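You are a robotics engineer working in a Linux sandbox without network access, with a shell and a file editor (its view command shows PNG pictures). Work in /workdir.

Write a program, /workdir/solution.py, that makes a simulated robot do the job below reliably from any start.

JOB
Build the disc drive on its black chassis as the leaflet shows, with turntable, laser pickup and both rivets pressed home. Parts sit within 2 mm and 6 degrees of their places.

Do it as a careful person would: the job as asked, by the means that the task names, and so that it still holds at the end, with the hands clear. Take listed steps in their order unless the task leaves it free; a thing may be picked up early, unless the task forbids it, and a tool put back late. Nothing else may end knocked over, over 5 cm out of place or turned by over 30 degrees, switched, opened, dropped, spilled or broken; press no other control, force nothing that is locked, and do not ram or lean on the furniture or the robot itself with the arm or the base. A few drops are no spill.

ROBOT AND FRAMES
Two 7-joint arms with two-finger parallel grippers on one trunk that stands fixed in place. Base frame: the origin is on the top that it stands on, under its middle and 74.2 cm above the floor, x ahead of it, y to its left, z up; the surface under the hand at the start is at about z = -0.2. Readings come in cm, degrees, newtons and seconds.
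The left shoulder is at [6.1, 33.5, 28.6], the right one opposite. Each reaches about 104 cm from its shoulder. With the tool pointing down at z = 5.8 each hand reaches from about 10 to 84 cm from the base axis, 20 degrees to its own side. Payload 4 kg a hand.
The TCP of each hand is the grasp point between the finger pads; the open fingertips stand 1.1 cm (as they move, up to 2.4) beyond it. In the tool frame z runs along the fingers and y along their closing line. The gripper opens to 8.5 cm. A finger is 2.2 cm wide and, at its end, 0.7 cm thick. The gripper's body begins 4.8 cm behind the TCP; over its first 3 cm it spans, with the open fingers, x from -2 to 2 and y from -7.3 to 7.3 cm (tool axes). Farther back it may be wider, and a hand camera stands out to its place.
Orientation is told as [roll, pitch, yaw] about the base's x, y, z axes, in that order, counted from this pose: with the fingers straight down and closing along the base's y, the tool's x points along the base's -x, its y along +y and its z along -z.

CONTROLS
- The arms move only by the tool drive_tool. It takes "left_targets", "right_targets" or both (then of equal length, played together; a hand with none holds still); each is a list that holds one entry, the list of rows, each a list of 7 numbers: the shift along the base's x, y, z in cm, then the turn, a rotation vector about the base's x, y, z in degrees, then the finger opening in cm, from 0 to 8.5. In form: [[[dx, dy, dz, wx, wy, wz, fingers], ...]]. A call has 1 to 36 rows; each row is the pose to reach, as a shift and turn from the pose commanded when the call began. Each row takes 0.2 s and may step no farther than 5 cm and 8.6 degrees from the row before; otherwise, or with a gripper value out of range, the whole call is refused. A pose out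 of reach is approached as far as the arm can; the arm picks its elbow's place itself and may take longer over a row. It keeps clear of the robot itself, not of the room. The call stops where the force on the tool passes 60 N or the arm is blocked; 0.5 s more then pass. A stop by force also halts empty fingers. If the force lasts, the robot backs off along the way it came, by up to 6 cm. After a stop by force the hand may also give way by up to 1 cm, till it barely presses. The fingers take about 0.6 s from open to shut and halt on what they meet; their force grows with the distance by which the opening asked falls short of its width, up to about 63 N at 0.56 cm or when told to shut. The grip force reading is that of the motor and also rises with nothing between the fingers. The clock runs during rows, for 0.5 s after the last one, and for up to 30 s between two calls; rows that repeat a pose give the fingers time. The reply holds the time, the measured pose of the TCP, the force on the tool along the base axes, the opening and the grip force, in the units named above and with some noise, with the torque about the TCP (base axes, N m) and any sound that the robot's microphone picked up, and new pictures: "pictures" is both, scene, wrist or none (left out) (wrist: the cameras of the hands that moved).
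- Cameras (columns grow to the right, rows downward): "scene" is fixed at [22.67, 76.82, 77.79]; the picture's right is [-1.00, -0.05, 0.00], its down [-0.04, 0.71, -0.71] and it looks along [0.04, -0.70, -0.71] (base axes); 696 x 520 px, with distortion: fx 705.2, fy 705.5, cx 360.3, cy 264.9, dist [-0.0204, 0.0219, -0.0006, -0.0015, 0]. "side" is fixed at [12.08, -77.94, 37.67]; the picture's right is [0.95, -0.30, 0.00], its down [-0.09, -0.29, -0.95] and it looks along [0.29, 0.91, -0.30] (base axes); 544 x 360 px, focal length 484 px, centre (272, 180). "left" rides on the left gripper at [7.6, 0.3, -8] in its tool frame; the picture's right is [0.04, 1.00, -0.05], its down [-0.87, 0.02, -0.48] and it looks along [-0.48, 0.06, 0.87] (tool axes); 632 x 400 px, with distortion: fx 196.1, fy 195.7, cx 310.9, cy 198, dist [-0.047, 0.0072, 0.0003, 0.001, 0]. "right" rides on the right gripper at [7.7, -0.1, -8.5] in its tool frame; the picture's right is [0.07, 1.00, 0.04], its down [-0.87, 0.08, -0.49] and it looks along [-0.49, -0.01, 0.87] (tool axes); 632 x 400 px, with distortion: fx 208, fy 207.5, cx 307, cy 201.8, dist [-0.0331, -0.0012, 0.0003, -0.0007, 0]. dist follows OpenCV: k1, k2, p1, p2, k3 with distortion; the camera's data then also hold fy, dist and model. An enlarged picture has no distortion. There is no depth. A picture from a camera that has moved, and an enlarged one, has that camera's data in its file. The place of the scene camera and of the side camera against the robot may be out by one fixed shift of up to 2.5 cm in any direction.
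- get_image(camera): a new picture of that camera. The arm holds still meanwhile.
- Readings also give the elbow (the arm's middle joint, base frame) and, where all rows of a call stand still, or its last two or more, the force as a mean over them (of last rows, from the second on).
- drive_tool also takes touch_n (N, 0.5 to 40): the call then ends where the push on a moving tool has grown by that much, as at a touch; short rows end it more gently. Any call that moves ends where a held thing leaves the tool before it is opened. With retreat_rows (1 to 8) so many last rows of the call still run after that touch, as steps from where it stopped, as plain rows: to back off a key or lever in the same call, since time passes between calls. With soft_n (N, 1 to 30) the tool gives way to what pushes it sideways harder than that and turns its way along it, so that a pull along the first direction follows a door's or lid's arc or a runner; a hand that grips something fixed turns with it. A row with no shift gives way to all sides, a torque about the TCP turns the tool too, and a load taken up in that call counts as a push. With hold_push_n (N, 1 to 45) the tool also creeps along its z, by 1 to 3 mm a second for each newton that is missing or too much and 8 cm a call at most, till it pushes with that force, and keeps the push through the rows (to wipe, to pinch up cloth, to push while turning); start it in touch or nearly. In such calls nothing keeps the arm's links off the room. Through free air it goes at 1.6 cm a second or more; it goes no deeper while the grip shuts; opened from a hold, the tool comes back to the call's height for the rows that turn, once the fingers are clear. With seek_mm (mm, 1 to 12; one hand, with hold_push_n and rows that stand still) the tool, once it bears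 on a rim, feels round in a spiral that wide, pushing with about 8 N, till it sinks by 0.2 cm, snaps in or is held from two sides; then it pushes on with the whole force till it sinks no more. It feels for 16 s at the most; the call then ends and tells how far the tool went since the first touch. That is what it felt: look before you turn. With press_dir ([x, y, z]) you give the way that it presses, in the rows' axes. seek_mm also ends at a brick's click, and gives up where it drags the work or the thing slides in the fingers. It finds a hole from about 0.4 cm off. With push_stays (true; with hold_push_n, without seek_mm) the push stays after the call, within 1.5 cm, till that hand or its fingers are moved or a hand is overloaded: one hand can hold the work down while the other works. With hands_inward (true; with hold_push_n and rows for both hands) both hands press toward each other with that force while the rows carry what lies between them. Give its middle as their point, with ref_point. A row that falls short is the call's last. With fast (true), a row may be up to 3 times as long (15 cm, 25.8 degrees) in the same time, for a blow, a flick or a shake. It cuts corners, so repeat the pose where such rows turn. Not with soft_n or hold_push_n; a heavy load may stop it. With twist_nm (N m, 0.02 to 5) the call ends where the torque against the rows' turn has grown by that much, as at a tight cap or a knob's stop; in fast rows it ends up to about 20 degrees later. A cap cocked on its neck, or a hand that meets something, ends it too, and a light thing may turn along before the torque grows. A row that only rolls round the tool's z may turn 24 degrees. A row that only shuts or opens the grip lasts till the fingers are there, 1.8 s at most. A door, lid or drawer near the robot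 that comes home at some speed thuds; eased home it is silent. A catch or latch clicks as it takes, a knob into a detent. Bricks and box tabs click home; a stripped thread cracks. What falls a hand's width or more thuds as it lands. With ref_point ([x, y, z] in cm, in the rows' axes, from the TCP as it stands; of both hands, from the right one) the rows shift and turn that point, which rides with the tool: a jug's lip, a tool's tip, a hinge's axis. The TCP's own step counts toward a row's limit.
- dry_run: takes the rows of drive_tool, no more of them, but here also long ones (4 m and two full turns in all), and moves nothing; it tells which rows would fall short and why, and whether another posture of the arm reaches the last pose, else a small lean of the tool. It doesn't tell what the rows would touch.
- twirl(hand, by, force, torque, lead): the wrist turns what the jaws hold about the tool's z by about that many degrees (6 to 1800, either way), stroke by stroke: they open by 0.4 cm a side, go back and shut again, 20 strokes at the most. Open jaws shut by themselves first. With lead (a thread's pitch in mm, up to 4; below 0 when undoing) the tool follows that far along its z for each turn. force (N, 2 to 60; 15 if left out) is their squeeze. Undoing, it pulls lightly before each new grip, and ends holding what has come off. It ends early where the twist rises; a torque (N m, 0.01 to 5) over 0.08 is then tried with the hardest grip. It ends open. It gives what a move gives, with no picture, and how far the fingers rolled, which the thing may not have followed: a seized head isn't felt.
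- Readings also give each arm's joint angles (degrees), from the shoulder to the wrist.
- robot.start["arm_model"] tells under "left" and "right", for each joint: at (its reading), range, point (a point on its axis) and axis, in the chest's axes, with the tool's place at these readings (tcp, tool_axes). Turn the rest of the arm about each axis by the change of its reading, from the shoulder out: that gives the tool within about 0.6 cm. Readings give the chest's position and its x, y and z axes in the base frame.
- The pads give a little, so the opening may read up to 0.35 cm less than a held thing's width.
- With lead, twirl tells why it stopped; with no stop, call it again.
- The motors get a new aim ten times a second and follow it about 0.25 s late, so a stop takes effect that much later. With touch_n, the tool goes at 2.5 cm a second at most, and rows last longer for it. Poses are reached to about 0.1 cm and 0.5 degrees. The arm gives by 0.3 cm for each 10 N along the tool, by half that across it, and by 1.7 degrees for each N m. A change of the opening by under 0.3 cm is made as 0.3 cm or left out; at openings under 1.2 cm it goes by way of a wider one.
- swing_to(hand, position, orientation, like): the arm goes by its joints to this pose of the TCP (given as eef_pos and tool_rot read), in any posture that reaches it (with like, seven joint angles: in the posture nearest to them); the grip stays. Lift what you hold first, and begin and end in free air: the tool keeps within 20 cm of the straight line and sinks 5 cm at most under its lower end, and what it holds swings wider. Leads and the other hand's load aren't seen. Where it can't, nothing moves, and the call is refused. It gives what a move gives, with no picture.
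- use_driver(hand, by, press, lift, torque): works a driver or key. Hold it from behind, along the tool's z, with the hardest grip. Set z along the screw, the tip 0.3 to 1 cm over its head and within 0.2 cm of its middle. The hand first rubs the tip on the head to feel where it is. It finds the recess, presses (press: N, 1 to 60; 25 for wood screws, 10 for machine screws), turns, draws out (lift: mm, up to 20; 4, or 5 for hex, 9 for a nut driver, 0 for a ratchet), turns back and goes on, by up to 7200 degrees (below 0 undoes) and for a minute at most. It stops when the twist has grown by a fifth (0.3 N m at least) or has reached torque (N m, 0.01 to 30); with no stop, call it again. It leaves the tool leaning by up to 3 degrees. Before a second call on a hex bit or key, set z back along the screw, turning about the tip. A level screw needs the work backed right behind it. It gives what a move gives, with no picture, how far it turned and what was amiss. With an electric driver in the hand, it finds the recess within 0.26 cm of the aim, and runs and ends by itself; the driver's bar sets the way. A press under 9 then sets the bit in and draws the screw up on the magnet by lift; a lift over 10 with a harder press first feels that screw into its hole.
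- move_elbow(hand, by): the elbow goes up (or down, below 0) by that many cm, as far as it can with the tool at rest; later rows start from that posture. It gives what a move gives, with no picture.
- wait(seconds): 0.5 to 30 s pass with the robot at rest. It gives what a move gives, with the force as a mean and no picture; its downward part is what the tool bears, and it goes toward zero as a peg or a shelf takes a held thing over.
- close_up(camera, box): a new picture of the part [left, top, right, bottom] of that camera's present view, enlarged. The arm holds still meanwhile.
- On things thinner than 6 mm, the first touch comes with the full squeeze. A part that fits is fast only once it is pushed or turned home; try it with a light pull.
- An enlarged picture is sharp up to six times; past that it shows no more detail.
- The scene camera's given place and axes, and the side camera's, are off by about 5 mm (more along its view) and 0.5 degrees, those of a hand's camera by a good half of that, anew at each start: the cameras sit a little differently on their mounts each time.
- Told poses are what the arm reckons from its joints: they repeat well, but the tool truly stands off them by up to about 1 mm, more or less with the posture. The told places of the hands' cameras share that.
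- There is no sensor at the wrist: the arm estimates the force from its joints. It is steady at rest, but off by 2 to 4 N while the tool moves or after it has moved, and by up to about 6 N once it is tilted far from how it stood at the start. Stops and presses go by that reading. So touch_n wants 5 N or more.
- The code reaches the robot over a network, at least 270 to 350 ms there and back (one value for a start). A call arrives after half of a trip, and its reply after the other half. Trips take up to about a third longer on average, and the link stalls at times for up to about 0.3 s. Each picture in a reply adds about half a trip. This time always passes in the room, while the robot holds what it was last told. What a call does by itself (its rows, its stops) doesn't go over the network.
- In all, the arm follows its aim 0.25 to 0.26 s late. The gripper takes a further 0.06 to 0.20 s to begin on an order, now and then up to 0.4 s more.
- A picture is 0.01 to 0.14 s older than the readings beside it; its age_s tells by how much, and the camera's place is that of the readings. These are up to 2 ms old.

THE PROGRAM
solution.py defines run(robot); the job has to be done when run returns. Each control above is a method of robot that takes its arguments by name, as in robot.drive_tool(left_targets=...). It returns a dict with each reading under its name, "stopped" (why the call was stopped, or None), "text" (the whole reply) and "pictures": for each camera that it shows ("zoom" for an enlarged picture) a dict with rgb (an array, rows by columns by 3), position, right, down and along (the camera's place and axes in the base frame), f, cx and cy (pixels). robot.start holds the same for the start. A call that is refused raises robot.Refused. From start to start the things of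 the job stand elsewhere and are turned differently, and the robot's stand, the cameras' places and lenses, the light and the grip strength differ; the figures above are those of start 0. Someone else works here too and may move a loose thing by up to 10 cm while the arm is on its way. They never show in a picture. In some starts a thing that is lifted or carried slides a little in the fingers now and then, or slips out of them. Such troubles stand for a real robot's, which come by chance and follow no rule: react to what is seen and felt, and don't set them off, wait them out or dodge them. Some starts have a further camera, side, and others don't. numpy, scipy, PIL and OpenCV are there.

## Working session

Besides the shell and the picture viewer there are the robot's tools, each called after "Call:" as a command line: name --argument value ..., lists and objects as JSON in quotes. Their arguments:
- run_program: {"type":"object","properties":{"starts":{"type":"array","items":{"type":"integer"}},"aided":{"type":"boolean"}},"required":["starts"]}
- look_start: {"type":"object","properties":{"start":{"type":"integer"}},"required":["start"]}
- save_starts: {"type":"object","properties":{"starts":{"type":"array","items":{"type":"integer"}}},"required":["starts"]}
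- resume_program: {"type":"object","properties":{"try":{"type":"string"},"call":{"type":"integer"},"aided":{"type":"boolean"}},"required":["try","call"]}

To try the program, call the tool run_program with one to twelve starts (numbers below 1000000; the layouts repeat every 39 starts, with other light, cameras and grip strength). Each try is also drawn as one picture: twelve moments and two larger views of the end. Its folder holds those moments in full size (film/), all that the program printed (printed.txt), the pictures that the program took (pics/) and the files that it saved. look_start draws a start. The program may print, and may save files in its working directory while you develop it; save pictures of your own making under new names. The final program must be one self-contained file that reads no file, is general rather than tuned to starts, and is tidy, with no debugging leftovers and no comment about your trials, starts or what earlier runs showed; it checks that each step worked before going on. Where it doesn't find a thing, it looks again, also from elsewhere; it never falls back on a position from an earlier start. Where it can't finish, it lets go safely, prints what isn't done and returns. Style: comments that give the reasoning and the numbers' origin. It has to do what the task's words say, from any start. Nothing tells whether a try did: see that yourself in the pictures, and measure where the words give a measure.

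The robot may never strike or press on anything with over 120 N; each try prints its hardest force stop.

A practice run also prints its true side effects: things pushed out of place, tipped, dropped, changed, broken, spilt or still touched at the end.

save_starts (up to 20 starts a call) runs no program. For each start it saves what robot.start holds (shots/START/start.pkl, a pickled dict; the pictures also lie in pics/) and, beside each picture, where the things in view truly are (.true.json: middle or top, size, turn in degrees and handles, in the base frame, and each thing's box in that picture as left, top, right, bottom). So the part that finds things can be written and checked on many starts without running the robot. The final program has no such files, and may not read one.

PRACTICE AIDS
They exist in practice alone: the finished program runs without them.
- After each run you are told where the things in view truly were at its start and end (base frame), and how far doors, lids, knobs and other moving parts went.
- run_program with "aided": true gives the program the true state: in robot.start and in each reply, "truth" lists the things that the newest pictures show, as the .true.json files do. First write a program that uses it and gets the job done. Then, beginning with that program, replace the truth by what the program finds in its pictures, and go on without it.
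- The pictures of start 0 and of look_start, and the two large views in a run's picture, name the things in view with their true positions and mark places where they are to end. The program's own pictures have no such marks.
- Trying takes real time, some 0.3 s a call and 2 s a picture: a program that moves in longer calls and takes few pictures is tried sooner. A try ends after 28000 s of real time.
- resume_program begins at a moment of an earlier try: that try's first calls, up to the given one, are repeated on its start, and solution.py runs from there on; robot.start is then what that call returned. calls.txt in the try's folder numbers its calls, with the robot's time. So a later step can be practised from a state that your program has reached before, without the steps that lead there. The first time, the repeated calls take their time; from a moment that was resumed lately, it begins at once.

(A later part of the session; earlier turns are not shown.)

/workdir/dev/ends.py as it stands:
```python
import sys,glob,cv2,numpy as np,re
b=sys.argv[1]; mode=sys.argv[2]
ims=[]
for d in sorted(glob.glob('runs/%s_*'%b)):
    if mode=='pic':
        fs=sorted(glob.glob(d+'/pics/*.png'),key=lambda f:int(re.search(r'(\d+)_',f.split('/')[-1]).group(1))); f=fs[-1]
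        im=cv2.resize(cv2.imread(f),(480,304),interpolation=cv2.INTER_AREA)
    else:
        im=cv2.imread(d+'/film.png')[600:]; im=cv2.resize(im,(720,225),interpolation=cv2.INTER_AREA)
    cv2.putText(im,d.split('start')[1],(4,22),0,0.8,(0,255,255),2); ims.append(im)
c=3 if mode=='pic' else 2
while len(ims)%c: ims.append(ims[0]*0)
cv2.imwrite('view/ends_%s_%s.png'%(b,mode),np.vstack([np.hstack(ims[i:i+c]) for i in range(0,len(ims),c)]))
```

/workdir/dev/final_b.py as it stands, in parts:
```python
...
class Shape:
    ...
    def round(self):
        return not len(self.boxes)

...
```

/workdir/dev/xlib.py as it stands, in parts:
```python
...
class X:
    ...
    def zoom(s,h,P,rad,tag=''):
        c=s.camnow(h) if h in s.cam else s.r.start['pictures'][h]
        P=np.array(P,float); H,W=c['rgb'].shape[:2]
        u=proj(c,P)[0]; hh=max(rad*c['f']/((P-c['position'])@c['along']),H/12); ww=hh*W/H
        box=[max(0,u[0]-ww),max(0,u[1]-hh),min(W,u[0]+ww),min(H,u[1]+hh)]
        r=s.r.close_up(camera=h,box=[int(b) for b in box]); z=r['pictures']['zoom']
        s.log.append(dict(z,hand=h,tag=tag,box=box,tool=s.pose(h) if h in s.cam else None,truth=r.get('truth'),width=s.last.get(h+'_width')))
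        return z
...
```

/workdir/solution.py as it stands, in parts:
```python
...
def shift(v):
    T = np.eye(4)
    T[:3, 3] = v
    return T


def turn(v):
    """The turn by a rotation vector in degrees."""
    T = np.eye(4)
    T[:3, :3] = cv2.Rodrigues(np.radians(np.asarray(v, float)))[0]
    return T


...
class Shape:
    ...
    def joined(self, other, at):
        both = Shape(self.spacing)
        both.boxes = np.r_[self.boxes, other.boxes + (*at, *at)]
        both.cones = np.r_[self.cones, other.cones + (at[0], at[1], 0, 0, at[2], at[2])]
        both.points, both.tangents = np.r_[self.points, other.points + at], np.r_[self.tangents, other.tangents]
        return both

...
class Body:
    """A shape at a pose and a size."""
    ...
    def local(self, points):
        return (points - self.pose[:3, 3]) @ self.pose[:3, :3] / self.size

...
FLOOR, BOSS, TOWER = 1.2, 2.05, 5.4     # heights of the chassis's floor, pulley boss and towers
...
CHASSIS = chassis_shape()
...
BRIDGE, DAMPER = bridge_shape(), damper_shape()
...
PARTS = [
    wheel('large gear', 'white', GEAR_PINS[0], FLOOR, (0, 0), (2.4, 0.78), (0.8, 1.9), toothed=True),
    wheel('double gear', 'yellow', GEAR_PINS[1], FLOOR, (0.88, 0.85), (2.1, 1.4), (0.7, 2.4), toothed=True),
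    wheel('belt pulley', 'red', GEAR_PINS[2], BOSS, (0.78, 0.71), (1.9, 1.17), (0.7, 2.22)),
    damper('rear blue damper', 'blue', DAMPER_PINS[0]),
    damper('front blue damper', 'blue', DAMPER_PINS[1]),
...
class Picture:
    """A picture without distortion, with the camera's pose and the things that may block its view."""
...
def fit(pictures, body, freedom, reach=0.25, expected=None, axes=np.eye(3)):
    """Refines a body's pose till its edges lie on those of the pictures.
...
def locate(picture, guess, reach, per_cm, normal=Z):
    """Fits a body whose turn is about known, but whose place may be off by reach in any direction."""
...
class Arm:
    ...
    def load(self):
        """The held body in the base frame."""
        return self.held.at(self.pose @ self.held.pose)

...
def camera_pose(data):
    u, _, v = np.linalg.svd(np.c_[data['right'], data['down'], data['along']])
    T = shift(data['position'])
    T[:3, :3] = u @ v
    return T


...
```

```bash
cd /workdir; python3 dev/ends.py 040 pic; python3 dev/ends.py 040 film; python3 - <<'EOF'
import numpy as np,glob,cv2
from scipy.optimize import least_squares
P=np.array([[34.4,-10.3],[38.7,-10.2],[34.8,-20.3],[39.1,-20.1],[36.7,-15.3],[32.7,-5.7],[36.0,-4.2],[38.8,-5.4],[36.6,-12.2],[36.8,-17.0],[36.6,-12.2],[42.2,-12.0],[31.0,-12.4]])
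S=np.array([[-1.8,-2],[-1.8,2],[7.4,-2],[7.4,2],[2.8,0],[-6.2,-3.4],[-7.4,-.33],[-6.2,2.3],[0,0],[4.4,0],[0,0],[0,5.2],[0,-5.2]])
def f(x):
    c,s=np.cos(x[2]),np.sin(x[2]); return (x[:2]+x[3]*S@np.array([[c,s],[-s,c]])-P).ravel()
r=least_squares(f,[35.4,-1.3,-1.47,1]); print(r.x[:2],np.degrees(r.x[2]),r.x[3],np.hypot(*r.fun.reshape(-1,2).T).round(2))
def fs(d): return sorted(glob.glob(d+'/pics/*zoom.png'),key=lambda f:int(f.split('/')[-1].split('_')[0]))
a=fs('runs/040_start310'); ims=[]
for f in a[-36:]:
    im=cv2.resize(cv2.imread(f),(253,160),interpolation=cv2.INTER_AREA); cv2.putText(im,f.split('/')[-1][:3],(4,22),0,0.7,(0,255,255),2); ims.append(im)
cv2.imwrite('view/d310.png',np.vstack([np.hstack(ims[i:i+6]) for i in range(0,36,6)]))
EOF
```

```text
[ 36.61561134 -12.21173644] -87.78988576744803 1.0809354604600787 [0.05 0.02 0.04 0.03 0.07 0.05 0.06 0.05 0.02 0.04 0.02 0.03 0.03]
```

View /workdir/view/d310.png

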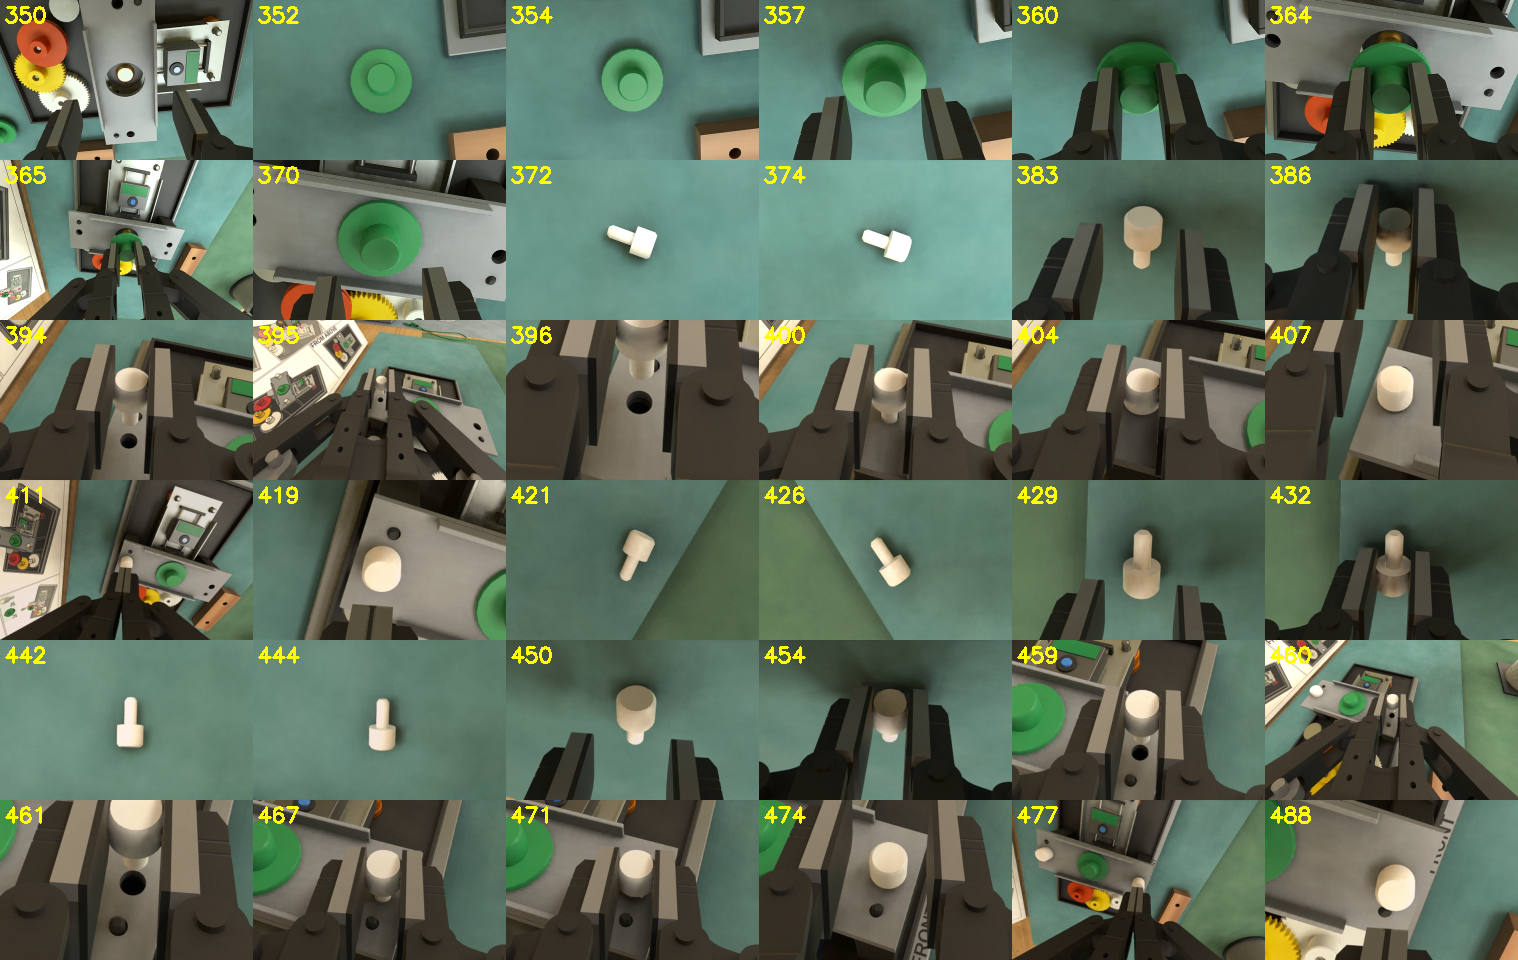

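View /workdir/view/ends_040_film.png

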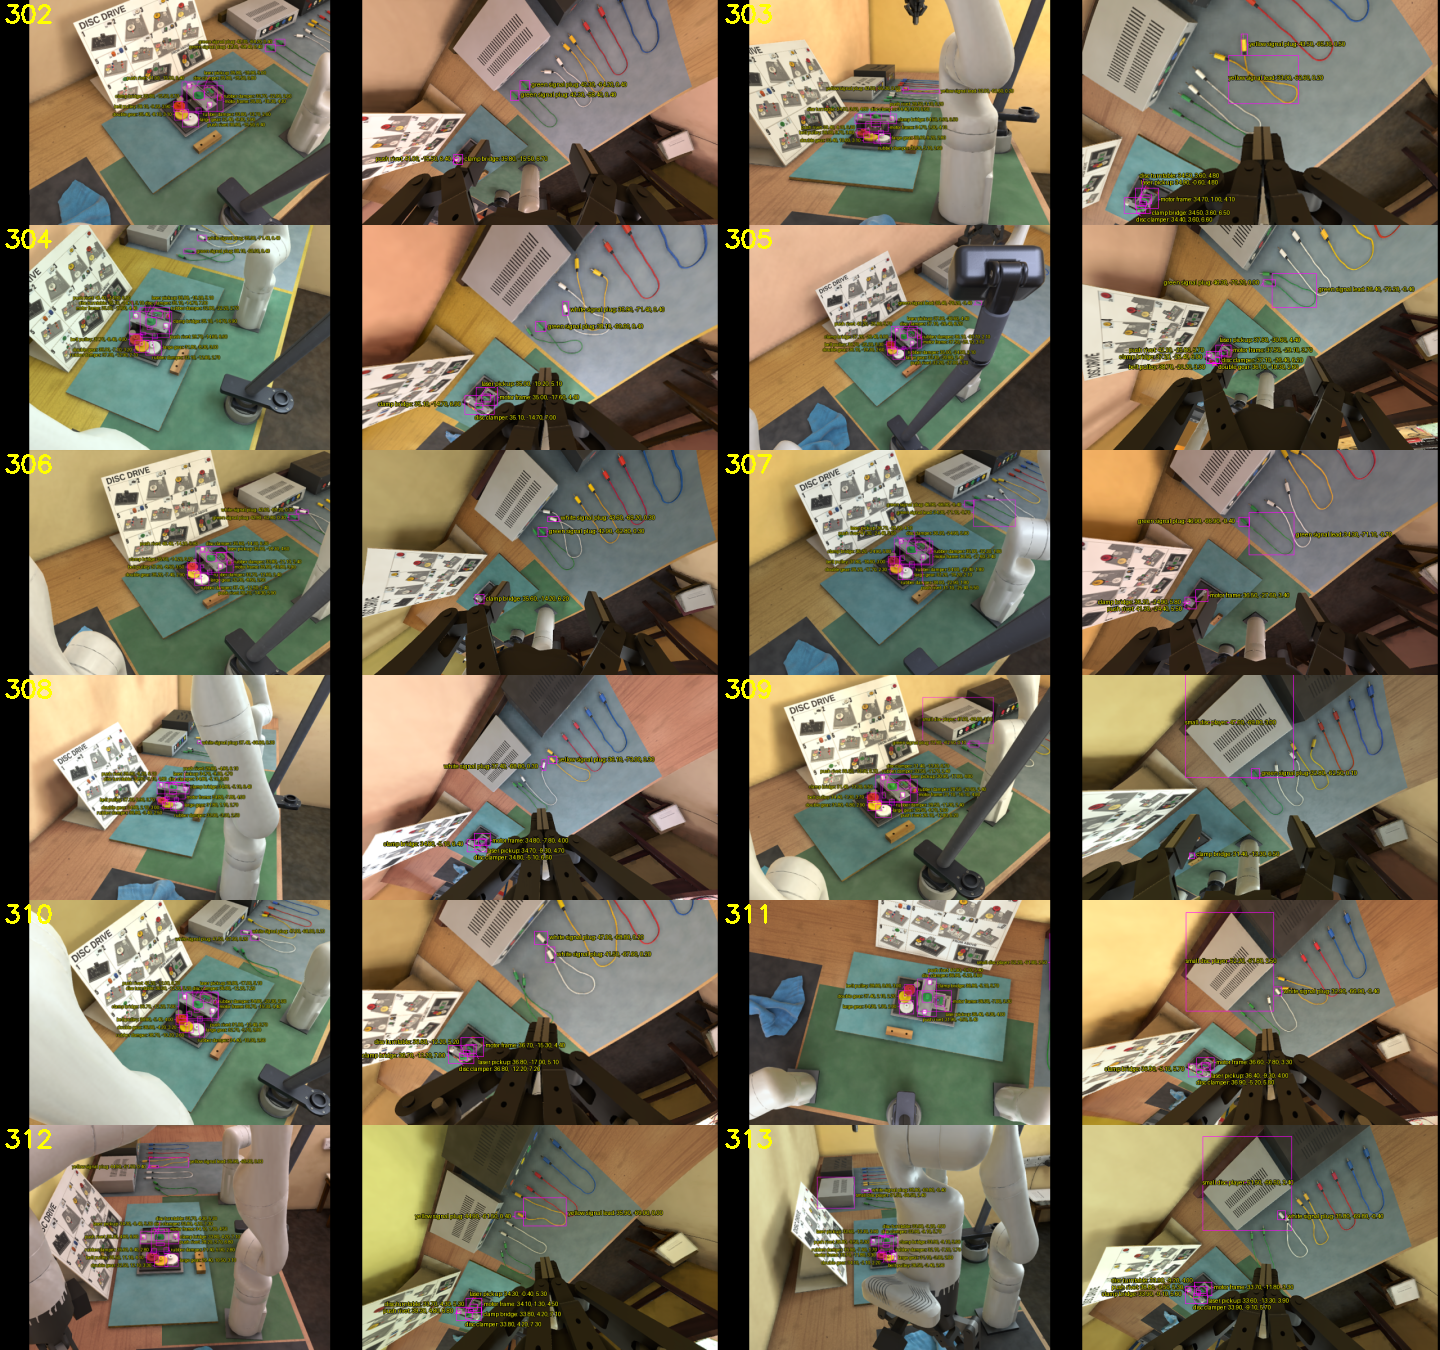

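```bash
cd /workdir && cat runs/040_start310/pics/477_zoom.json | head -c 900; echo; OMP_NUM_THREADS=1 python3 - <<'EOF'
exec(open('solution.py').read())
import json
s=1.081
for n in ('411','477','370'):
    j=json.load(open('runs/040_start310/pics/%s_zoom.json'%n)); rgb=cv2.imread('runs/040_start310/pics/%s_zoom.png'%n)[...,::-1].copy()
    p=Picture(rgb,camera_pose(j),j['f'],(j['cx']-.5,j['cy']-.5))
    pose=shift((36.62,-12.21,3.8-3*s))@turn(-87.8*Z)
    both=Body(CHASSIS.joined(BRIDGE,(0,0,TOWER)),pose,s)
    f=locate(p,both,1.0,11); b=f.body
    ch=fit([Picture(rgb,p.camera,p.f,p.centre,[Body(BRIDGE,b.pose@shift((0,0,TOWER*s)),s)])],Body(CHASSIS,b.pose,s),(0.2,0.2,0.02,0.05,0.05,0.5),0.1)
    cl=PARTS[11]
    br=fit([p],Body(BRIDGE,b.pose@shift((0,0,TOWER*s)),s),(0.2,0.2,0.002,0.02,0.02,0.5),0.15)
    c=fit([p],Body(cl.shape,b.pose@shift(s*np.array(cl.seat)),s),(0.3,0.3,0.002,0.02,0.02,0.02),0.3)
    L=lambda body,ref:(ref.local(body.pose[:3,3])*s)[:2].round(3)
    print(n,round(f.match,2),round(ch.match,2),round(br.match,2),round(c.match,2),'bridge-chassis',L(br.body,ch.body),'clamper-chassis',L(c.body,ch.body),'clamper-bridge',L(c.body,br.body))
EOF
```

```text
{"position": [32.66, -20.0, 20.79], "right": [-0.9437, -0.3198, -0.0844], "down": [-0.3211, 0.8247, 0.4656], "along": [-0.0794, 0.4665, -0.881], "f": 326.2, "cx": 306.3, "cy": 193.7, "age_s": 0.094}
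411 0.49 0.42 0.62 0.71 bridge-chassis [-0.01  -0.004] clamper-chassis [ 0.057 -0.006] clamper-bridge [ 0.067 -0.002]
477 0.45 0.42 0.5 0.59 bridge-chassis [0.012 0.02 ] clamper-chassis [0.073 0.06 ] clamper-bridge [0.06  0.041]
370 0.49 0.31 0.56 0.56 bridge-chassis [-0.005  0.   ] clamper-chassis [ 0.054 -0.024] clamper-bridge [ 0.058 -0.024]
```

Call:
run_program --starts '[314,315,316,317,318,319,320,321,322,323,324,325]'

```text
start 314: the program ran to its end; ended at 834 s after 473 calls; force stops 0; side effects: none; picture: runs/041_start314/film.png
truly, at the start (base frame, cm): rubber damper middle [31.1, 12.9, 0.0], turned -59.0 degrees; rubber damper middle [40.6, 8.2, 0.9], turned -88.0 degrees; rubber damper middle [27.1, 7.0, 0.9], turned 49.0 degrees; rubber damper middle [30.0, -4.0, 0.9], turned -77.0 degrees; motor frame middle [41.6, -38.9, 1.1], turned -36.0 degrees; large gear middle [48.9, 9.2, 1.1], turned 55.0 degrees; double gear middle [42.1, 1.3, 1.4], turned -15.0 degrees; belt pulley middle [36.1, -0.9, 1.3], turned 106.0 degrees; clamp bridge middle [24.7, -33.8, 0.7], turned -179.0 degrees; disc clamper middle [26.0, 0.7, 1.2], turned -61.0 degrees; laser pickup middle [30.1, -37.3, 0.9], turned -48.0 degrees; disc turntable middle [20.1, -21.7, 0.8], turned -52.0 degrees; push rivet middle [18.4, 2.8, -0.1], turned -78.0 degrees; push rivet middle [19.3, -9.0, -0.1], turned -35.0 degrees; disc drive leaflet middle [61.6, -17.9, 12.4], turned -94.0 degrees; drive chassis middle [35.8, -17.4, 3.2], turned -92.0 degrees
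truly, at the end (base frame, cm): rubber damper middle [33.8, -15.6, 2.1], turned -138.0 degrees; rubber damper middle [37.8, -15.8, 2.1], turned -79.0 degrees; rubber damper middle [33.6, -24.7, 2.1], turned 51.0 degrees; rubber damper middle [37.5, -24.9, 2.1], turned -70.0 degrees; motor frame middle [35.7, -20.2, 3.6], turned -92.0 degrees; large gear middle [32.6, -11.2, 2.3], turned 61.0 degrees; double gear middle [35.7, -10.1, 2.6], turned -41.0 degrees; belt pulley middle [38.3, -11.4, 3.3], turned 85.0 degrees; clamp bridge middle [35.7, -17.4, 6.1], turned -92.0 degrees; disc clamper middle [35.8, -17.4, 6.2], turned -24.0 degrees; laser pickup middle [35.6, -21.8, 4.4], turned -93.0 degrees; disc turntable middle [35.8, -17.5, 4.4], turned -2.0 degrees; push rivet middle [30.6, -17.3, 5.9], turned 175.0 degrees; push rivet middle [40.9, -17.6, 5.8], turned 120.0 degrees; green signal plug middle [37.3, -66.9, -0.2], turned 86.0 degrees; green signal plug middle [34.8, -62.9, -0.2], turned 122.0 degrees
Trying again: the double gear isn't where it was.
The drive is built.

start 315: the program ran to its end; ended at 962 s after 508 calls; force stops 0; side effects: none; picture: runs/041_start315/film.png
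truly, at the start (base frame, cm): rubber damper middle [19.9, 21.2, 1.4], turned -44.0 degrees; rubber damper middle [16.6, 32.4, 1.4], turned -163.0 degrees; rubber damper middle [23.7, 34.7, 0.5], turned 123.0 degrees; rubber damper middle [13.4, 35.2, 0.5], turned 54.0 degrees; motor frame middle [34.5, -14.7, 1.6], turned 87.0 degrees; large gear middle [38.2, 29.2, 1.6], turned 146.0 degrees; double gear middle [40.3, 19.9, 1.9], turned 71.0 degrees; belt pulley middle [16.0, 3.5, 1.8], turned 128.0 degrees; clamp bridge middle [18.0, -13.5, 1.2], turned -178.0 degrees; disc clamper middle [31.4, 18.9, 1.7], turned -13.0 degrees; laser pickup middle [12.2, 11.6, 0.9], turned -54.0 degrees; disc turntable middle [27.3, -19.5, 1.3], turned -129.0 degrees; push rivet middle [19.1, 16.5, 1.3], turned -97.0 degrees; push rivet middle [11.0, -17.8, 0.4], turned -124.0 degrees; disc drive leaflet middle [55.5, 2.7, 13.7], turned -92.0 degrees; drive chassis middle [29.4, 3.6, 3.7], turned -92.0 degrees
truly, at the end (base frame, cm): rubber damper middle [31.5, 5.4, 2.6], turned -38.0 degrees; rubber damper middle [27.5, 5.5, 2.6], turned -114.0 degrees; rubber damper middle [31.2, -3.9, 2.6], turned 163.0 degrees; rubber damper middle [27.1, -3.7, 2.6], turned 29.0 degrees; motor frame middle [29.3, 0.8, 4.2], turned -92.0 degrees; large gear middle [26.3, 10.0, 2.8], turned 137.0 degrees; double gear middle [29.4, 11.1, 3.1], turned 66.0 degrees; belt pulley middle [32.0, 9.8, 3.8], turned 110.0 degrees; clamp bridge middle [29.4, 3.7, 6.6], turned -92.0 degrees; disc clamper middle [29.4, 3.6, 6.8], turned -45.0 degrees; laser pickup middle [29.3, -0.8, 4.9], turned -92.0 degrees; disc turntable middle [29.4, 3.6, 4.9], turned -97.0 degrees; push rivet middle [34.6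, 3.4, 6.3], turned 138.0 degrees; push rivet middle [24.2, 3.8, 6.3], turned 172.0 degrees; home theatre amplifier middle [48.4, -80.6, 4.7], turned -92.0 degrees; yellow signal plug middle [33.6, -65.8, 0.3], turned 44.0 degrees
Trying again: the rear blue damper isn't where it was.
The drive is built.

start 316: the program ran to its end; ended at 856 s after 472 calls; force stops 0; side effects: none; picture: runs/041_start316/film.png
truly, at the start (base frame, cm): rubber damper middle [15.5, 27.2, 0.0], turned 150.0 degrees; rubber damper middle [17.8, 17.6, 0.8], turned 46.0 degrees; rubber damper middle [27.1, 22.7, 0.8], turned -90.0 degrees; rubber damper middle [26.5, 16.2, 0.8], turned -124.0 degrees; motor frame middle [42.3, -19.3, 1.0], turned -86.0 degrees; large gear middle [38.7, 21.1, 1.1], turned 139.0 degrees; double gear middle [39.2, 15.2, 1.3], turned 78.0 degrees; belt pulley middle [32.5, 19.0, 1.2], turned 20.0 degrees; clamp bridge middle [22.0, -18.4, 0.7], turned 179.0 degrees; disc clamper middle [20.4, -2.5, 1.1], turned 26.0 degrees; laser pickup middle [33.1, -15.3, 0.9], turned 108.0 degrees; disc turntable middle [29.8, -21.6, 0.8], turned 174.0 degrees; push rivet middle [20.9, -10.8, 0.8], turned -127.0 degrees; push rivet middle [17.9, 22.1, 0.8], turned -18.0 degrees; drive chassis middle [32.5, -0.3, 3.0], turned -88.0 degrees; teal job board middle [31.5, -0.3, 0.6], turned -88.0 degrees
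truly, at the end (base frame, cm): rubber damper middle [30.5, 1.4, 2.0], turned 141.0 degrees; rubber damper middle [34.3, 1.5, 2.0], turned 52.0 degrees; rubber damper middle [30.8, -7.3, 2.0], turned -95.0 degrees; rubber damper middle [34.6, -7.2, 2.0], turned -129.0 degrees; motor frame middle [32.6, -2.9, 3.5], turned -88.0 degrees; large gear middle [29.1, 5.5, 2.2], turned 119.0 degrees; double gear middle [32.0, 6.7, 2.4], turned 72.0 degrees; belt pulley middle [34.5, 5.6, 3.1], turned 14.0 degrees; clamp bridge middle [32.5, -0.3, 5.8], turned 92.0 degrees; disc clamper middle [32.5, -0.3, 5.9], turned 118.0 degrees; laser pickup middle [32.6, -4.4, 4.2], turned -88.0 degrees; disc turntable middle [32.5, -0.3, 4.2], turned 159.0 degrees; push rivet middle [37.4, -0.2, 5.5], turned 127.0 degrees; push rivet middle [27.6, -0.4, 5.5], turned -161.0 degrees; yellow signal plug middle [41.6, -64.4, -0.1], turned 116.0 degrees; white signal plug middle [35.2, -58.9, -0.1], turned 95.0 degrees
The drive is built.

start 317: the program ran to its end; ended at 864 s after 468 calls; force stops 0; side effects: none; picture: runs/041_start317/film.png
truly, at the start (base frame, cm): rubber damper middle [21.3, 16.1, 0.9], turned 12.0 degrees; rubber damper middle [29.1, 20.2, 0.9], turned -173.0 degrees; rubber damper middle [25.5, 15.2, 0.9], turned 67.0 degrees; rubber damper middle [32.2, 25.8, 0.0], turned -141.0 degrees; motor frame middle [35.0, -24.7, 1.1], turned -108.0 degrees; large gear middle [44.1, 21.4, 1.1], turned -73.0 degrees; double gear middle [41.0, 16.9, 1.4], turned 175.0 degrees; belt pulley middle [17.3, -5.9, 1.3], turned 85.0 degrees; clamp bridge middle [20.0, -20.5, 0.7], turned 176.0 degrees; disc clamper middle [41.2, 8.9, 1.2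], turned -106.0 degrees; laser pickup middle [25.2, -27.6, 0.9], turned 178.0 degrees; disc turntable middle [28.8, -33.8, 0.0], turned 150.0 degrees; push rivet middle [29.9, 12.8, 0.8], turned 174.0 degrees; push rivet middle [13.0, -16.2, 0.4], turned 73.0 degrees; disc drive leaflet middle [55.5, -9.3, 12.2], turned -93.0 degrees; drive chassis middle [30.5, -3.1, 3.1], turned -94.0 degrees
truly, at the end (base frame, cm): rubber damper middle [32.5, -1.5, 2.0], turned 76.0 degrees; rubber damper middle [28.7, -1.2, 2.0], turned 96.0 degrees; rubber damper middle [31.8, -10.2, 2.0], turned 72.0 degrees; rubber damper middle [28.1, -10.0, 2.0], turned -83.0 degrees; motor frame middle [30.3, -5.7, 3.5], turned -94.0 degrees; large gear middle [27.7, 3.0, 2.3], turned -77.0 degrees; double gear middle [30.7, 4.0, 2.5], turned 175.0 degrees; belt pulley middle [33.1, 2.7, 3.2], turned 89.0 degrees; clamp bridge middle [30.4, -3.1, 5.9], turned -94.0 degrees; disc clamper middle [30.5, -3.0, 6.0], turned -38.0 degrees; laser pickup middle [30.2, -7.2, 4.2], turned -94.0 degrees; disc turntable middle [30.5, -3.1, 4.3], turned -148.0 degrees; push rivet middle [35.4, -3.4, 5.6], turned 94.0 degrees; push rivet middle [25.5, -2.7, 5.6], turned 118.0 degrees; small disc player middle [48.5, -59.0, 2.7], turned -94.0 degrees; yellow signal plug middle [33.2, -67.1, -0.1], turned 129.0 degrees
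The drive is built.

start 318: the program ran to its end; ended at 1045 s after 546 calls; force stops 0; side effects: none; picture: runs/041_start318/film.png
truly, at the start (base frame, cm): rubber damper middle [27.0, 1.2, 1.3], turned 44.0 degrees; rubber damper middle [23.5, 10.3, 1.3], turned -24.0 degrees; rubber damper middle [18.2, -0.1, 0.4], turned -3.0 degrees; rubber damper middle [48.1, 8.6, 1.3], turned -171.0 degrees; motor frame middle [43.8, -36.8, 1.5], turned 99.0 degrees; large gear middle [27.9, -44.1, 1.6], turned -61.0 degrees; double gear middle [46.5, -4.9, 1.8], turned -9.0 degrees; belt pulley middle [32.8, 4.8, 1.7], turned 113.0 degrees; clamp bridge middle [24.5, -35.6, 1.2], turned 36.0 degrees; disc clamper middle [17.8, -18.5, 0.7], turned -7.0 degrees; laser pickup middle [36.3, -40.1, 1.3], turned 95.0 degrees; disc turntable middle [28.2, 11.5, 1.3], turned -37.0 degrees; push rivet middle [22.8, -14.8, 1.3], turned -36.0 degrees; push rivet middle [25.2, -10.8, 1.3], turned 126.0 degrees; disc drive leaflet middle [60.9, -17.5, 12.2], turned -91.0 degrees; drive chassis middle [35.3, -15.5, 3.6], turned -91.0 degrees
truly, at the end (base frame, cm): rubber damper middle [37.3, -13.7, 2.5], turned 103.0 degrees; rubber damper middle [33.3, -13.6, 2.5], turned -52.0 degrees; rubber damper middle [37.1, -22.9, 2.5], turned 14.0 degrees; rubber damper middle [33.1, -22.7, 2.5], turned -169.0 degrees; motor frame middle [35.2, -18.2, 4.1], turned -91.0 degrees; large gear middle [32.0, -9.2, 2.7], turned 15.0 degrees; double gear middle [35.1, -8.1, 3.0], turned -3.0 degrees; belt pulley middle [37.7, -9.3, 3.7], turned 104.0 degrees; clamp bridge middle [35.2, -15.5, 6.5], turned 89.0 degrees; disc clamper middle [35.2, -15.4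, 6.7], turned -67.0 degrees; laser pickup middle [35.2, -19.8, 4.8], turned -91.0 degrees; disc turntable middle [35.3, -15.4, 4.8], turned -92.0 degrees; push rivet middle [40.4, -15.6, 6.2], turned 117.0 degrees; push rivet middle [30.1, -15.3, 6.2], turned -94.0 degrees; green signal plug middle [37.3, -69.2, 0.3], turned 52.0 degrees; green signal plug middle [37.2, -60.7, 0.3], turned 104.0 degrees
Trying again: the fingers missed the belt pulley.
Trying again: the belt pulley isn't where it was.
The drive is built.

start 319: the program ran to its end; ended at 817 s after 470 calls; force stops 0; side effects: none; picture: runs/041_start319/film.png
truly, at the start (base frame, cm): rubber damper middle [31.9, 32.7, 1.6], turned -25.0 degrees; rubber damper middle [25.5, -4.1, 1.6], turned 94.0 degrees; rubber damper middle [20.4, 5.3, 1.6], turned 175.0 degrees; rubber damper middle [46.2, 26.2, 1.6], turned 122.0 degrees; motor frame middle [41.4, -17.5, 1.8], turned 149.0 degrees; large gear middle [44.6, 31.4, 1.9], turned -93.0 degrees; double gear middle [48.4, 18.1, 2.1], turned 14.0 degrees; belt pulley middle [38.4, 27.0, 2.0], turned -158.0 degrees; clamp bridge middle [22.5, -18.1, 1.4], turned -90.0 degrees; disc clamper middle [25.1, -25.6, 1.9], turned -35.0 degrees; laser pickup middle [33.9, -12.2, 1.6], turned 92.0 degrees; disc turntable middle [18.5, -26.1, 1.5], turned 124.0 degrees; push rivet middle [33.6, 18.5, 1.5], turned -26.0 degrees; push rivet middle [26.6, 9.1, 1.5], turned -84.0 degrees; drive chassis middle [36.2, 2.3, 4.0], turned -96.0 degrees; teal job board middle [35.1, 2.4, 1.3], turned -96.0 degrees
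truly, at the end (base frame, cm): rubber damper middle [34.3, 4.3, 2.9], turned -60.0 degrees; rubber damper middle [38.5, 3.9, 2.9], turned 43.0 degrees; rubber damper middle [37.5, -5.7, 2.9], turned 172.0 degrees; rubber damper middle [33.3, -5.3, 2.9], turned 107.0 degrees; motor frame middle [35.9, -0.6, 4.5], turned -96.0 degrees; large gear middle [33.3, 9.1, 3.1], turned -96.0 degrees; double gear middle [36.6, 10.0, 3.4], turned 19.0 degrees; belt pulley middle [39.2, 8.5, 4.2], turned -128.0 degrees; clamp bridge middle [36.1, 2.3, 7.1], turned -96.0 degrees; disc clamper middle [36.2, 2.3, 7.3], turned -91.0 degrees; laser pickup middle [35.7, -2.3, 5.3], turned -95.0 degrees; disc turntable middle [36.2, 2.3, 5.3], turned 118.0 degrees; push rivet middle [30.7, 2.8, 6.8], turned 143.0 degrees; push rivet middle [41.6, 1.7, 6.8], turned -161.0 degrees; yellow signal plug middle [37.9, -64.8, 0.5], turned 132.0 degrees; white signal plug middle [31.5, -59.9, 0.5], turned 34.0 degrees
Trying again: the fingers didn't get down to the laser pickup.
The drive is built.

start 320: the program ran to its end; ended at 819 s after 453 calls; force stops 0; side effects: none; picture: runs/041_start320/film.png
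truly, at the start (base frame, cm): rubber damper middle [30.4, 26.1, 1.2], turned -9.0 degrees; rubber damper middle [23.6, 25.9, 1.2], turned 155.0 degrees; rubber damper middle [19.7, 26.1, 1.2], turned -20.0 degrees; rubber damper middle [27.6, 22.4, 1.2], turned 12.0 degrees; motor frame middle [46.1, -19.8, 1.4], turned 117.0 degrees; large gear middle [28.4, 13.3, 1.4], turned 126.0 degrees; double gear middle [22.7, -9.0, 1.7], turned -159.0 degrees; belt pulley middle [38.5, 15.2, 1.6], turned -151.0 degrees; clamp bridge middle [27.3, -22.2, 1.0], turned -172.0 degrees; disc clamper middle [45.8, 5.8, 1.5], turned 68.0 degrees; laser pickup middle [33.9, -20.6, 1.2], turned -169.0 degrees; disc turntable middle [36.5, -32.7, 0.8], turned 128.0 degrees; push rivet middle [46.2, 28.7, 1.1], turned -28.0 degrees; push rivet middle [15.5, 21.9, 0.2], turned 120.0 degrees; disc drive leaflet middle [63.7, -12.9, 13.7], turned -85.0 degrees; drive chassis middle [35.7, -1.7, 3.5], turned -85.0 degrees
truly, at the end (base frame, cm): rubber damper middle [37.7, 0.3, 2.4], turned 65.0 degrees; rubber damper middle [33.5, 0.0, 2.4], turned 85.0 degrees; rubber damper middle [34.4, -9.6, 2.4], turned -4.0 degrees; rubber damper middle [38.5, -9.2, 2.4], turned 19.0 degrees; motor frame middle [36.1, -4.6, 4.1], turned -85.0 degrees; large gear middle [31.6, 4.4, 2.7], turned 120.0 degrees; double gear middle [34.7, 5.9, 2.9], turned -178.0 degrees; belt pulley middle [37.5, 4.9, 3.7], turned -150.0 degrees; clamp bridge middle [35.8, -1.7, 6.6], turned -85.0 degrees; disc clamper middle [35.8, -1.7, 6.8], turned -8.0 degrees; laser pickup middle [36.2, -6.3, 4.8], turned -85.0 degrees; disc turntable middle [35.8, -1.7, 4.9], turned 72.0 degrees; push rivet middle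 [41.1, -1.2, 6.3], turned -162.0 degrees; push rivet middle [30.4, -2.2, 6.3], turned 30.0 degrees; yellow signal lead middle [34.6, -64.9, -0.2]; white signal plug middle [43.2, -59.8, 0.1], turned 65.0 degrees
The drive is built.

start 321: the program ran to its end; ended at 932 s after 496 calls; force stops 0; side effects: none; picture: runs/041_start321/film.png
truly, at the start (base frame, cm): rubber damper middle [27.8, 17.5, 1.3], turned -167.0 degrees; rubber damper middle [17.8, 11.6, 0.3], turned 72.0 degrees; rubber damper middle [17.3, 19.5, 0.3], turned -18.0 degrees; rubber damper middle [26.4, 24.5, 1.3], turned -150.0 degrees; motor frame middle [44.5, -19.6, 1.5], turned 74.0 degrees; large gear middle [39.5, 30.0, 1.1], turned 122.0 degrees; double gear middle [31.9, 21.6, 1.8], turned -86.0 degrees; belt pulley middle [46.7, 14.5, 1.7], turned -85.0 degrees; clamp bridge middle [27.2, -20.5, 1.1], turned 175.0 degrees; disc clamper middle [22.8, 13.7, 1.6], turned 6.0 degrees; laser pickup middle [21.4, -33.1, 0.8], turned -10.0 degrees; disc turntable middle [38.2, -26.6, 1.2], turned -180.0 degrees; push rivet middle [25.1, 1.5, 1.2], turned 20.0 degrees; push rivet middle [20.2, -24.1, 0.3], turned -112.0 degrees; drive chassis middle [35.9, -1.3, 3.6], turned -85.0 degrees; teal job board middle [34.9, -1.3, 1.0], turned -85.0 degrees
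truly, at the end (base frame, cm): rubber damper middle [37.7, 0.7, 2.5], turned -160.0 degrees; rubber damper middle [33.7, 0.4, 2.5], turned 83.0 degrees; rubber damper middle [34.5, -8.8, 2.5], turned -11.0 degrees; rubber damper middle [38.5, -8.5, 2.5], turned -144.0 degrees; motor frame middle [36.1, -4.1, 4.1], turned -86.0 degrees; large gear middle [32.0, 4.7, 2.7], turned 115.0 degrees; double gear middle [35.0, 6.2, 3.0], turned -85.0 degrees; belt pulley middle [37.7, 5.2, 3.7], turned -84.0 degrees; clamp bridge middle [35.9, -1.3, 6.5], turned 95.0 degrees; disc clamper middle [35.9, -1.3, 6.7], turned -19.0 degrees; laser pickup middle [36.3, -5.7, 4.8], turned -85.0 degrees; disc turntable middle [35.9, -1.2, 4.8], turned -151.0 degrees; push rivet middle [41.1, -0.8, 6.2], turned 105.0 degrees; push rivet middle [30.7, -1.7, 6.2], turned -165.0 degrees; yellow signal lead middle [32.7, -69.2, -0.1]; yellow signal plug middle [46.7, -62.5, 0.2], turned 97.0 degrees
Trying again: the rear orange damper isn't where it was.
The drive is built.

start 322: the program ran to its end; ended at 781 s after 465 calls; force stops 0; side effects: none; picture: runs/041_start322/film.png
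truly, at the start (base frame, cm): rubber damper middle [27.0, 5.0, 1.4], turned -138.0 degrees; rubber damper middle [29.7, -1.4, 1.4], turned -38.0 degrees; rubber damper middle [23.8, -16.1, 1.4], turned -129.0 degrees; rubber damper middle [32.2, 15.3, 0.5], turned -84.0 degrees; motor frame middle [45.5, -39.1, 1.6], turned 165.0 degrees; large gear middle [47.7, 16.7, 1.2], turned 152.0 degrees; double gear middle [34.2, 5.6, 1.9], turned 79.0 degrees; belt pulley middle [47.7, 8.2, 1.8], turned -100.0 degrees; clamp bridge middle [27.7, -35.5, 1.3], turned -26.0 degrees; disc clamper middle [24.0, -20.6, 1.7], turned 119.0 degrees; laser pickup middle [34.1, -35.1, 1.4], turned -3.0 degrees; disc turntable middle [20.9, -36.3, 0.5], turned 96.0 degrees; push rivet middle [20.7, 7.2, 1.4], turned -70.0 degrees; push rivet middle [20.5, -4.0, 0.9], turned -167.0 degrees; disc drive leaflet middle [63.2, -13.4, 13.9], turned -87.0 degrees; drive chassis middle [37.2, -14.7, 3.7], turned -87.0 degrees
truly, at the end (base frame, cm): rubber damper middle [35.1, -13.0, 2.6], turned -154.0 degrees; rubber damper middle [39.1, -12.8, 2.6], turned -83.0 degrees; rubber damper middle [39.5, -21.9, 2.6], turned -122.0 degrees; rubber damper middle [35.6, -22.1, 2.6], turned -131.0 degrees; motor frame middle [37.3, -17.4, 4.2], turned -87.0 degrees; large gear middle [33.5, -8.7, 2.9], turned 145.0 degrees; double gear middle [36.5, -7.4, 3.1], turned 103.0 degrees; belt pulley middle [39.1, -8.4, 3.8], turned -118.0 degrees; clamp bridge middle [37.2, -14.6, 6.6], turned -87.0 degrees; disc clamper middle [37.2, -14.6, 6.8], turned -163.0 degrees; laser pickup middle [37.4, -19.0, 4.9], turned -88.0 degrees; disc turntable middle [37.2, -14.7, 5.0], turned 93.0 degrees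; push rivet middle [32.0, -14.9, 6.3], turned 106.0 degrees; push rivet middle [42.3, -14.4, 6.3], turned 111.0 degrees; green signal plug middle [41.5, -65.3, 0.4], turned 80.0 degrees; white signal plug middle [46.2, -68.8, 0.4], turned 93.0 degrees
The drive is built.

start 323: the program ran to its end; ended at 2450 s after 1192 calls; force stops 0; side effects: none; picture: runs/041_start323/film.png
truly, at the start (base frame, cm): rubber damper middle [15.3, 28.5, 0.1], turned 92.0 degrees; rubber damper middle [21.3, 33.3, 0.9], turned -143.0 degrees; rubber damper middle [40.0, 37.5, 0.0], turned -174.0 degrees; rubber damper middle [17.0, 33.2, 0.9], turned -93.0 degrees; motor frame middle [41.3, -12.0, 1.1], turned 92.0 degrees; large gear middle [46.8, 33.4, 1.1], turned 54.0 degrees; double gear middle [41.3, 27.7, 1.4], turned 127.0 degrees; belt pulley middle [23.4, 0.6, 1.3], turned 69.0 degrees; clamp bridge middle [24.3, -12.9, 0.7], turned 177.0 degrees; disc clamper middle [30.8, 27.4, 1.2], turned 136.0 degrees; laser pickup middle [28.1, -23.3, 0.9], turned 31.0 degrees; disc turntable middle [33.5, -12.6, 0.8], turned -144.0 degrees; push rivet middle [32.1, 23.1, 0.8], turned 169.0 degrees; push rivet middle [21.3, 19.6, 0.8], turned 149.0 degrees; drive chassis middle [34.3, 6.3, 3.2], turned -87.0 degrees; teal job board middle [33.3, 6.3, 0.6], turned -87.0 degrees
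truly, at the end (base frame, cm): rubber damper middle [31.5, 7.2, 2.1], turned 170.0 degrees; rubber damper middle [35.5, 7.6, 2.1], turned 78.0 degrees; rubber damper middle [36.4, -1.7, 2.1], turned -128.0 degrees; rubber damper middle [32.4, -2.0, 2.1], turned -92.0 degrees; motor frame middle [33.9, 2.8, 3.7], turned -85.0 degrees; large gear middle [29.7, 11.5, 2.3], turned 59.0 degrees; double gear middle [32.6, 13.0, 2.6], turned 113.0 degrees; belt pulley middle [35.4, 12.0, 3.3], turned 94.0 degrees; clamp bridge middle [33.6, 5.6, 6.2], turned 96.0 degrees; disc clamper middle [33.8, 5.5, 6.8], turned 88.0 degrees; laser pickup middle [34.0, 1.2, 4.4], turned -86.0 degrees; disc turntable middle [33.6, 5.6, 4.5], turned -122.0 degrees; push rivet middle [38.9, 6.1, 5.9], turned -121.0 degrees; push rivet middle [33.6, -12.7, 0.8], turned -30.0 degrees; yellow signal plug middle [44.3, -67.2, -0.2], turned 45.0 degrees; red signal plug middle [44.7, -70.9, -0.2], turned 93.0 degrees
Trying again: the front rivet doesn't go in.
Trying again: the front rivet doesn't go in.
Trying again: the front rivet doesn't go in.
Trying again: the front rivet doesn't go in.
Trying again: the front rivet doesn't go in.
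Trying again: the front rivet doesn't go in.
Trying again: the front rivet doesn't go in.
Trying again: the front rivet doesn't go in.
Trying again: the front rivet doesn't go in.
Trying again: the front rivet doesn't go in.
Trying again: the front rivet doesn't go in.
Trying again: the front rivet doesn't go in.
Trying again: the front rivet doesn't go in.
Trying again: the front rivet doesn't go in.
Stopped: the front rivet couldn't be fitted.
Not done: front rivet.

start 324: the program ran to its end; ended at 818 s after 447 calls; force stops 0; side effects: none; picture: runs/041_start324/film.png
truly, at the start (base frame, cm): rubber damper middle [22.3, 15.7, 0.7], turned 28.0 degrees; rubber damper middle [36.0, 26.4, -0.2], turned -116.0 degrees; rubber damper middle [29.2, 12.1, 0.7], turned 82.0 degrees; rubber damper middle [16.5, 21.9, -0.2], turned 53.0 degrees; motor frame middle [47.0, -21.0, 0.9], turned -76.0 degrees; large gear middle [41.6, 25.4, 0.9], turned -92.0 degrees; double gear middle [36.9, 16.6, 1.2], turned 96.0 degrees; belt pulley middle [22.4, -6.8, 1.1], turned 3.0 degrees; clamp bridge middle [27.9, -24.5, 0.5], turned -164.0 degrees; disc clamper middle [33.1, 19.5, 1.0], turned -5.0 degrees; laser pickup middle [33.7, -34.5, -0.2], turned 22.0 degrees; disc turntable middle [23.6, -11.2, 0.6], turned -68.0 degrees; push rivet middle [25.2, 1.5, 0.6], turned 58.0 degrees; push rivet middle [23.2, 22.9, 0.6], turned -178.0 degrees; drive chassis middle [35.8, -3.3, 2.9], turned -84.0 degrees; teal job board middle [34.8, -3.4, 0.4], turned -84.0 degrees
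truly, at the end (base frame, cm): rubber damper middle [37.6, -1.3, 1.9], turned 108.0 degrees; rubber damper middle [33.7, -1.8, 1.9], turned 129.0 degrees; rubber damper middle [38.6, -10.4, 1.9], turned 90.0 degrees; rubber damper middle [34.7, -10.7, 1.9], turned 20.0 degrees; motor frame middle [36.1, -6.1, 3.4], turned -84.0 degrees; large gear middle [31.9, 2.4, 2.1], turned -86.0 degrees; double gear middle [34.7, 3.9, 2.3], turned 98.0 degrees; belt pulley middle [37.5, 3.0, 3.1], turned -5.0 degrees; clamp bridge middle [35.8, -3.3, 5.8], turned -84.0 degrees; disc clamper middle [35.8, -3.3, 6.0], turned -39.0 degrees; laser pickup middle [36.3, -7.6, 4.1], turned -84.0 degrees; disc turntable middle [35.8, -3.3, 4.2], turned -88.0 degrees; push rivet middle [40.9, -2.8, 5.5], turned 107.0 degrees; push rivet middle [30.7, -3.9, 5.5], turned -161.0 degrees; white signal lead middle [38.3, -62.0, -0.7]; yellow signal plug middle [43.7, -70.5, -0.4], turned 50.0 degrees
The drive is built.

start 325: the program ran to its end; ended at 883 s after 464 calls; force stops 0; side effects: none; picture: runs/041_start325/film.png
truly, at the start (base frame, cm): rubber damper middle [24.9, 9.0, 1.5], turned 37.0 degrees; rubber damper middle [24.2, 20.6, 0.6], turned -174.0 degrees; rubber damper middle [48.8, 22.5, 0.6], turned -121.0 degrees; rubber damper middle [44.1, 22.5, 0.6], turned 11.0 degrees; motor frame middle [38.8, -27.4, 1.7], turned -104.0 degrees; large gear middle [18.6, 22.0, 0.9], turned 107.0 degrees; double gear middle [44.7, 0.8, 1.9], turned 159.0 degrees; belt pulley middle [31.0, 9.9, 1.8], turned 170.0 degrees; clamp bridge middle [23.7, -27.8, 1.3], turned -179.0 degrees; disc clamper middle [29.7, -26.6, 1.7], turned 96.0 degrees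; laser pickup middle [17.7, -37.8, 0.6], turned 156.0 degrees; disc turntable middle [16.7, -8.5, 0.6], turned -24.0 degrees; push rivet middle [16.8, -19.1, 0.6], turned -26.0 degrees; push rivet middle [21.6, 5.9, 1.4], turned -111.0 degrees; disc drive leaflet middle [60.0, -8.3, 13.7], turned -90.0 degrees; drive chassis middle [33.8, -8.4, 3.6], turned -90.0 degrees
truly, at the end (base frame, cm): rubber damper middle [35.7, -6.8, 2.6], turned 91.0 degrees; rubber damper middle [31.9, -6.8, 2.6], turned 114.0 degrees; rubber damper middle [32.0, -15.4, 2.6], turned -118.0 degrees; rubber damper middle [35.7, -15.4, 2.6], turned -43.0 degrees; motor frame middle [33.9, -11.1, 4.1], turned -90.0 degrees; large gear middle [30.6, -2.7, 2.8], turned 115.0 degrees; double gear middle [33.5, -1.5, 3.1], turned 156.0 degrees; belt pulley middle [36.0, -2.6, 3.8], turned 173.0 degrees; clamp bridge middle [33.8, -8.5, 6.4], turned -90.0 degrees; disc clamper middle [33.9, -8.4, 6.5], turned 16.0 degrees; laser pickup middle [33.9, -12.6, 4.8], turned -90.0 degrees; disc turntable middle [33.8, -8.5, 4.8], turned -23.0 degrees; push rivet middle [29.0, -8.5, 6.1], turned -168.0 degrees; push rivet middle [38.7, -8.4, 6.1], turned 103.0 degrees; white signal plug middle [38.6, -63.4, 0.5], turned 51.0 degrees; white signal plug middle [42.0, -65.2, 0.5], turned 97.0 degrees
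The drive is built.
```

```bash
cd /workdir; cat > dev/rawpics.py <<'EOF'
import sys,glob,cv2,numpy as np
d,cols,w,a,b=sys.argv[1],int(sys.argv[2]),int(sys.argv[3]),int(sys.argv[4]),int(sys.argv[5])
fs=sorted(glob.glob('runs/%s/pics/*.png'%d),key=lambda f:int(f.split('/')[-1].split('_')[0]))
ims=[]
for f in fs:
    n=int(f.split('/')[-1].split('_')[0])
    if a<=n<=b:
        im=cv2.resize(cv2.imread(f),(w,w*400//632),interpolation=cv2.INTER_AREA); cv2.putText(im,str(n),(4,22),0,0.7,(0,255,255),2); ims.append(im)
print(len(fs),len(ims))
while len(ims)%cols: ims.append(ims[0]*0)
cv2.imwrite('view/m.png',np.vstack([np.hstack(ims[i:i+cols]) for i in range(0,len(ims),cols)]))
EOF
python3 dev/rawpics.py 041_start323 6 280 365 520
```

```text
389 45
```

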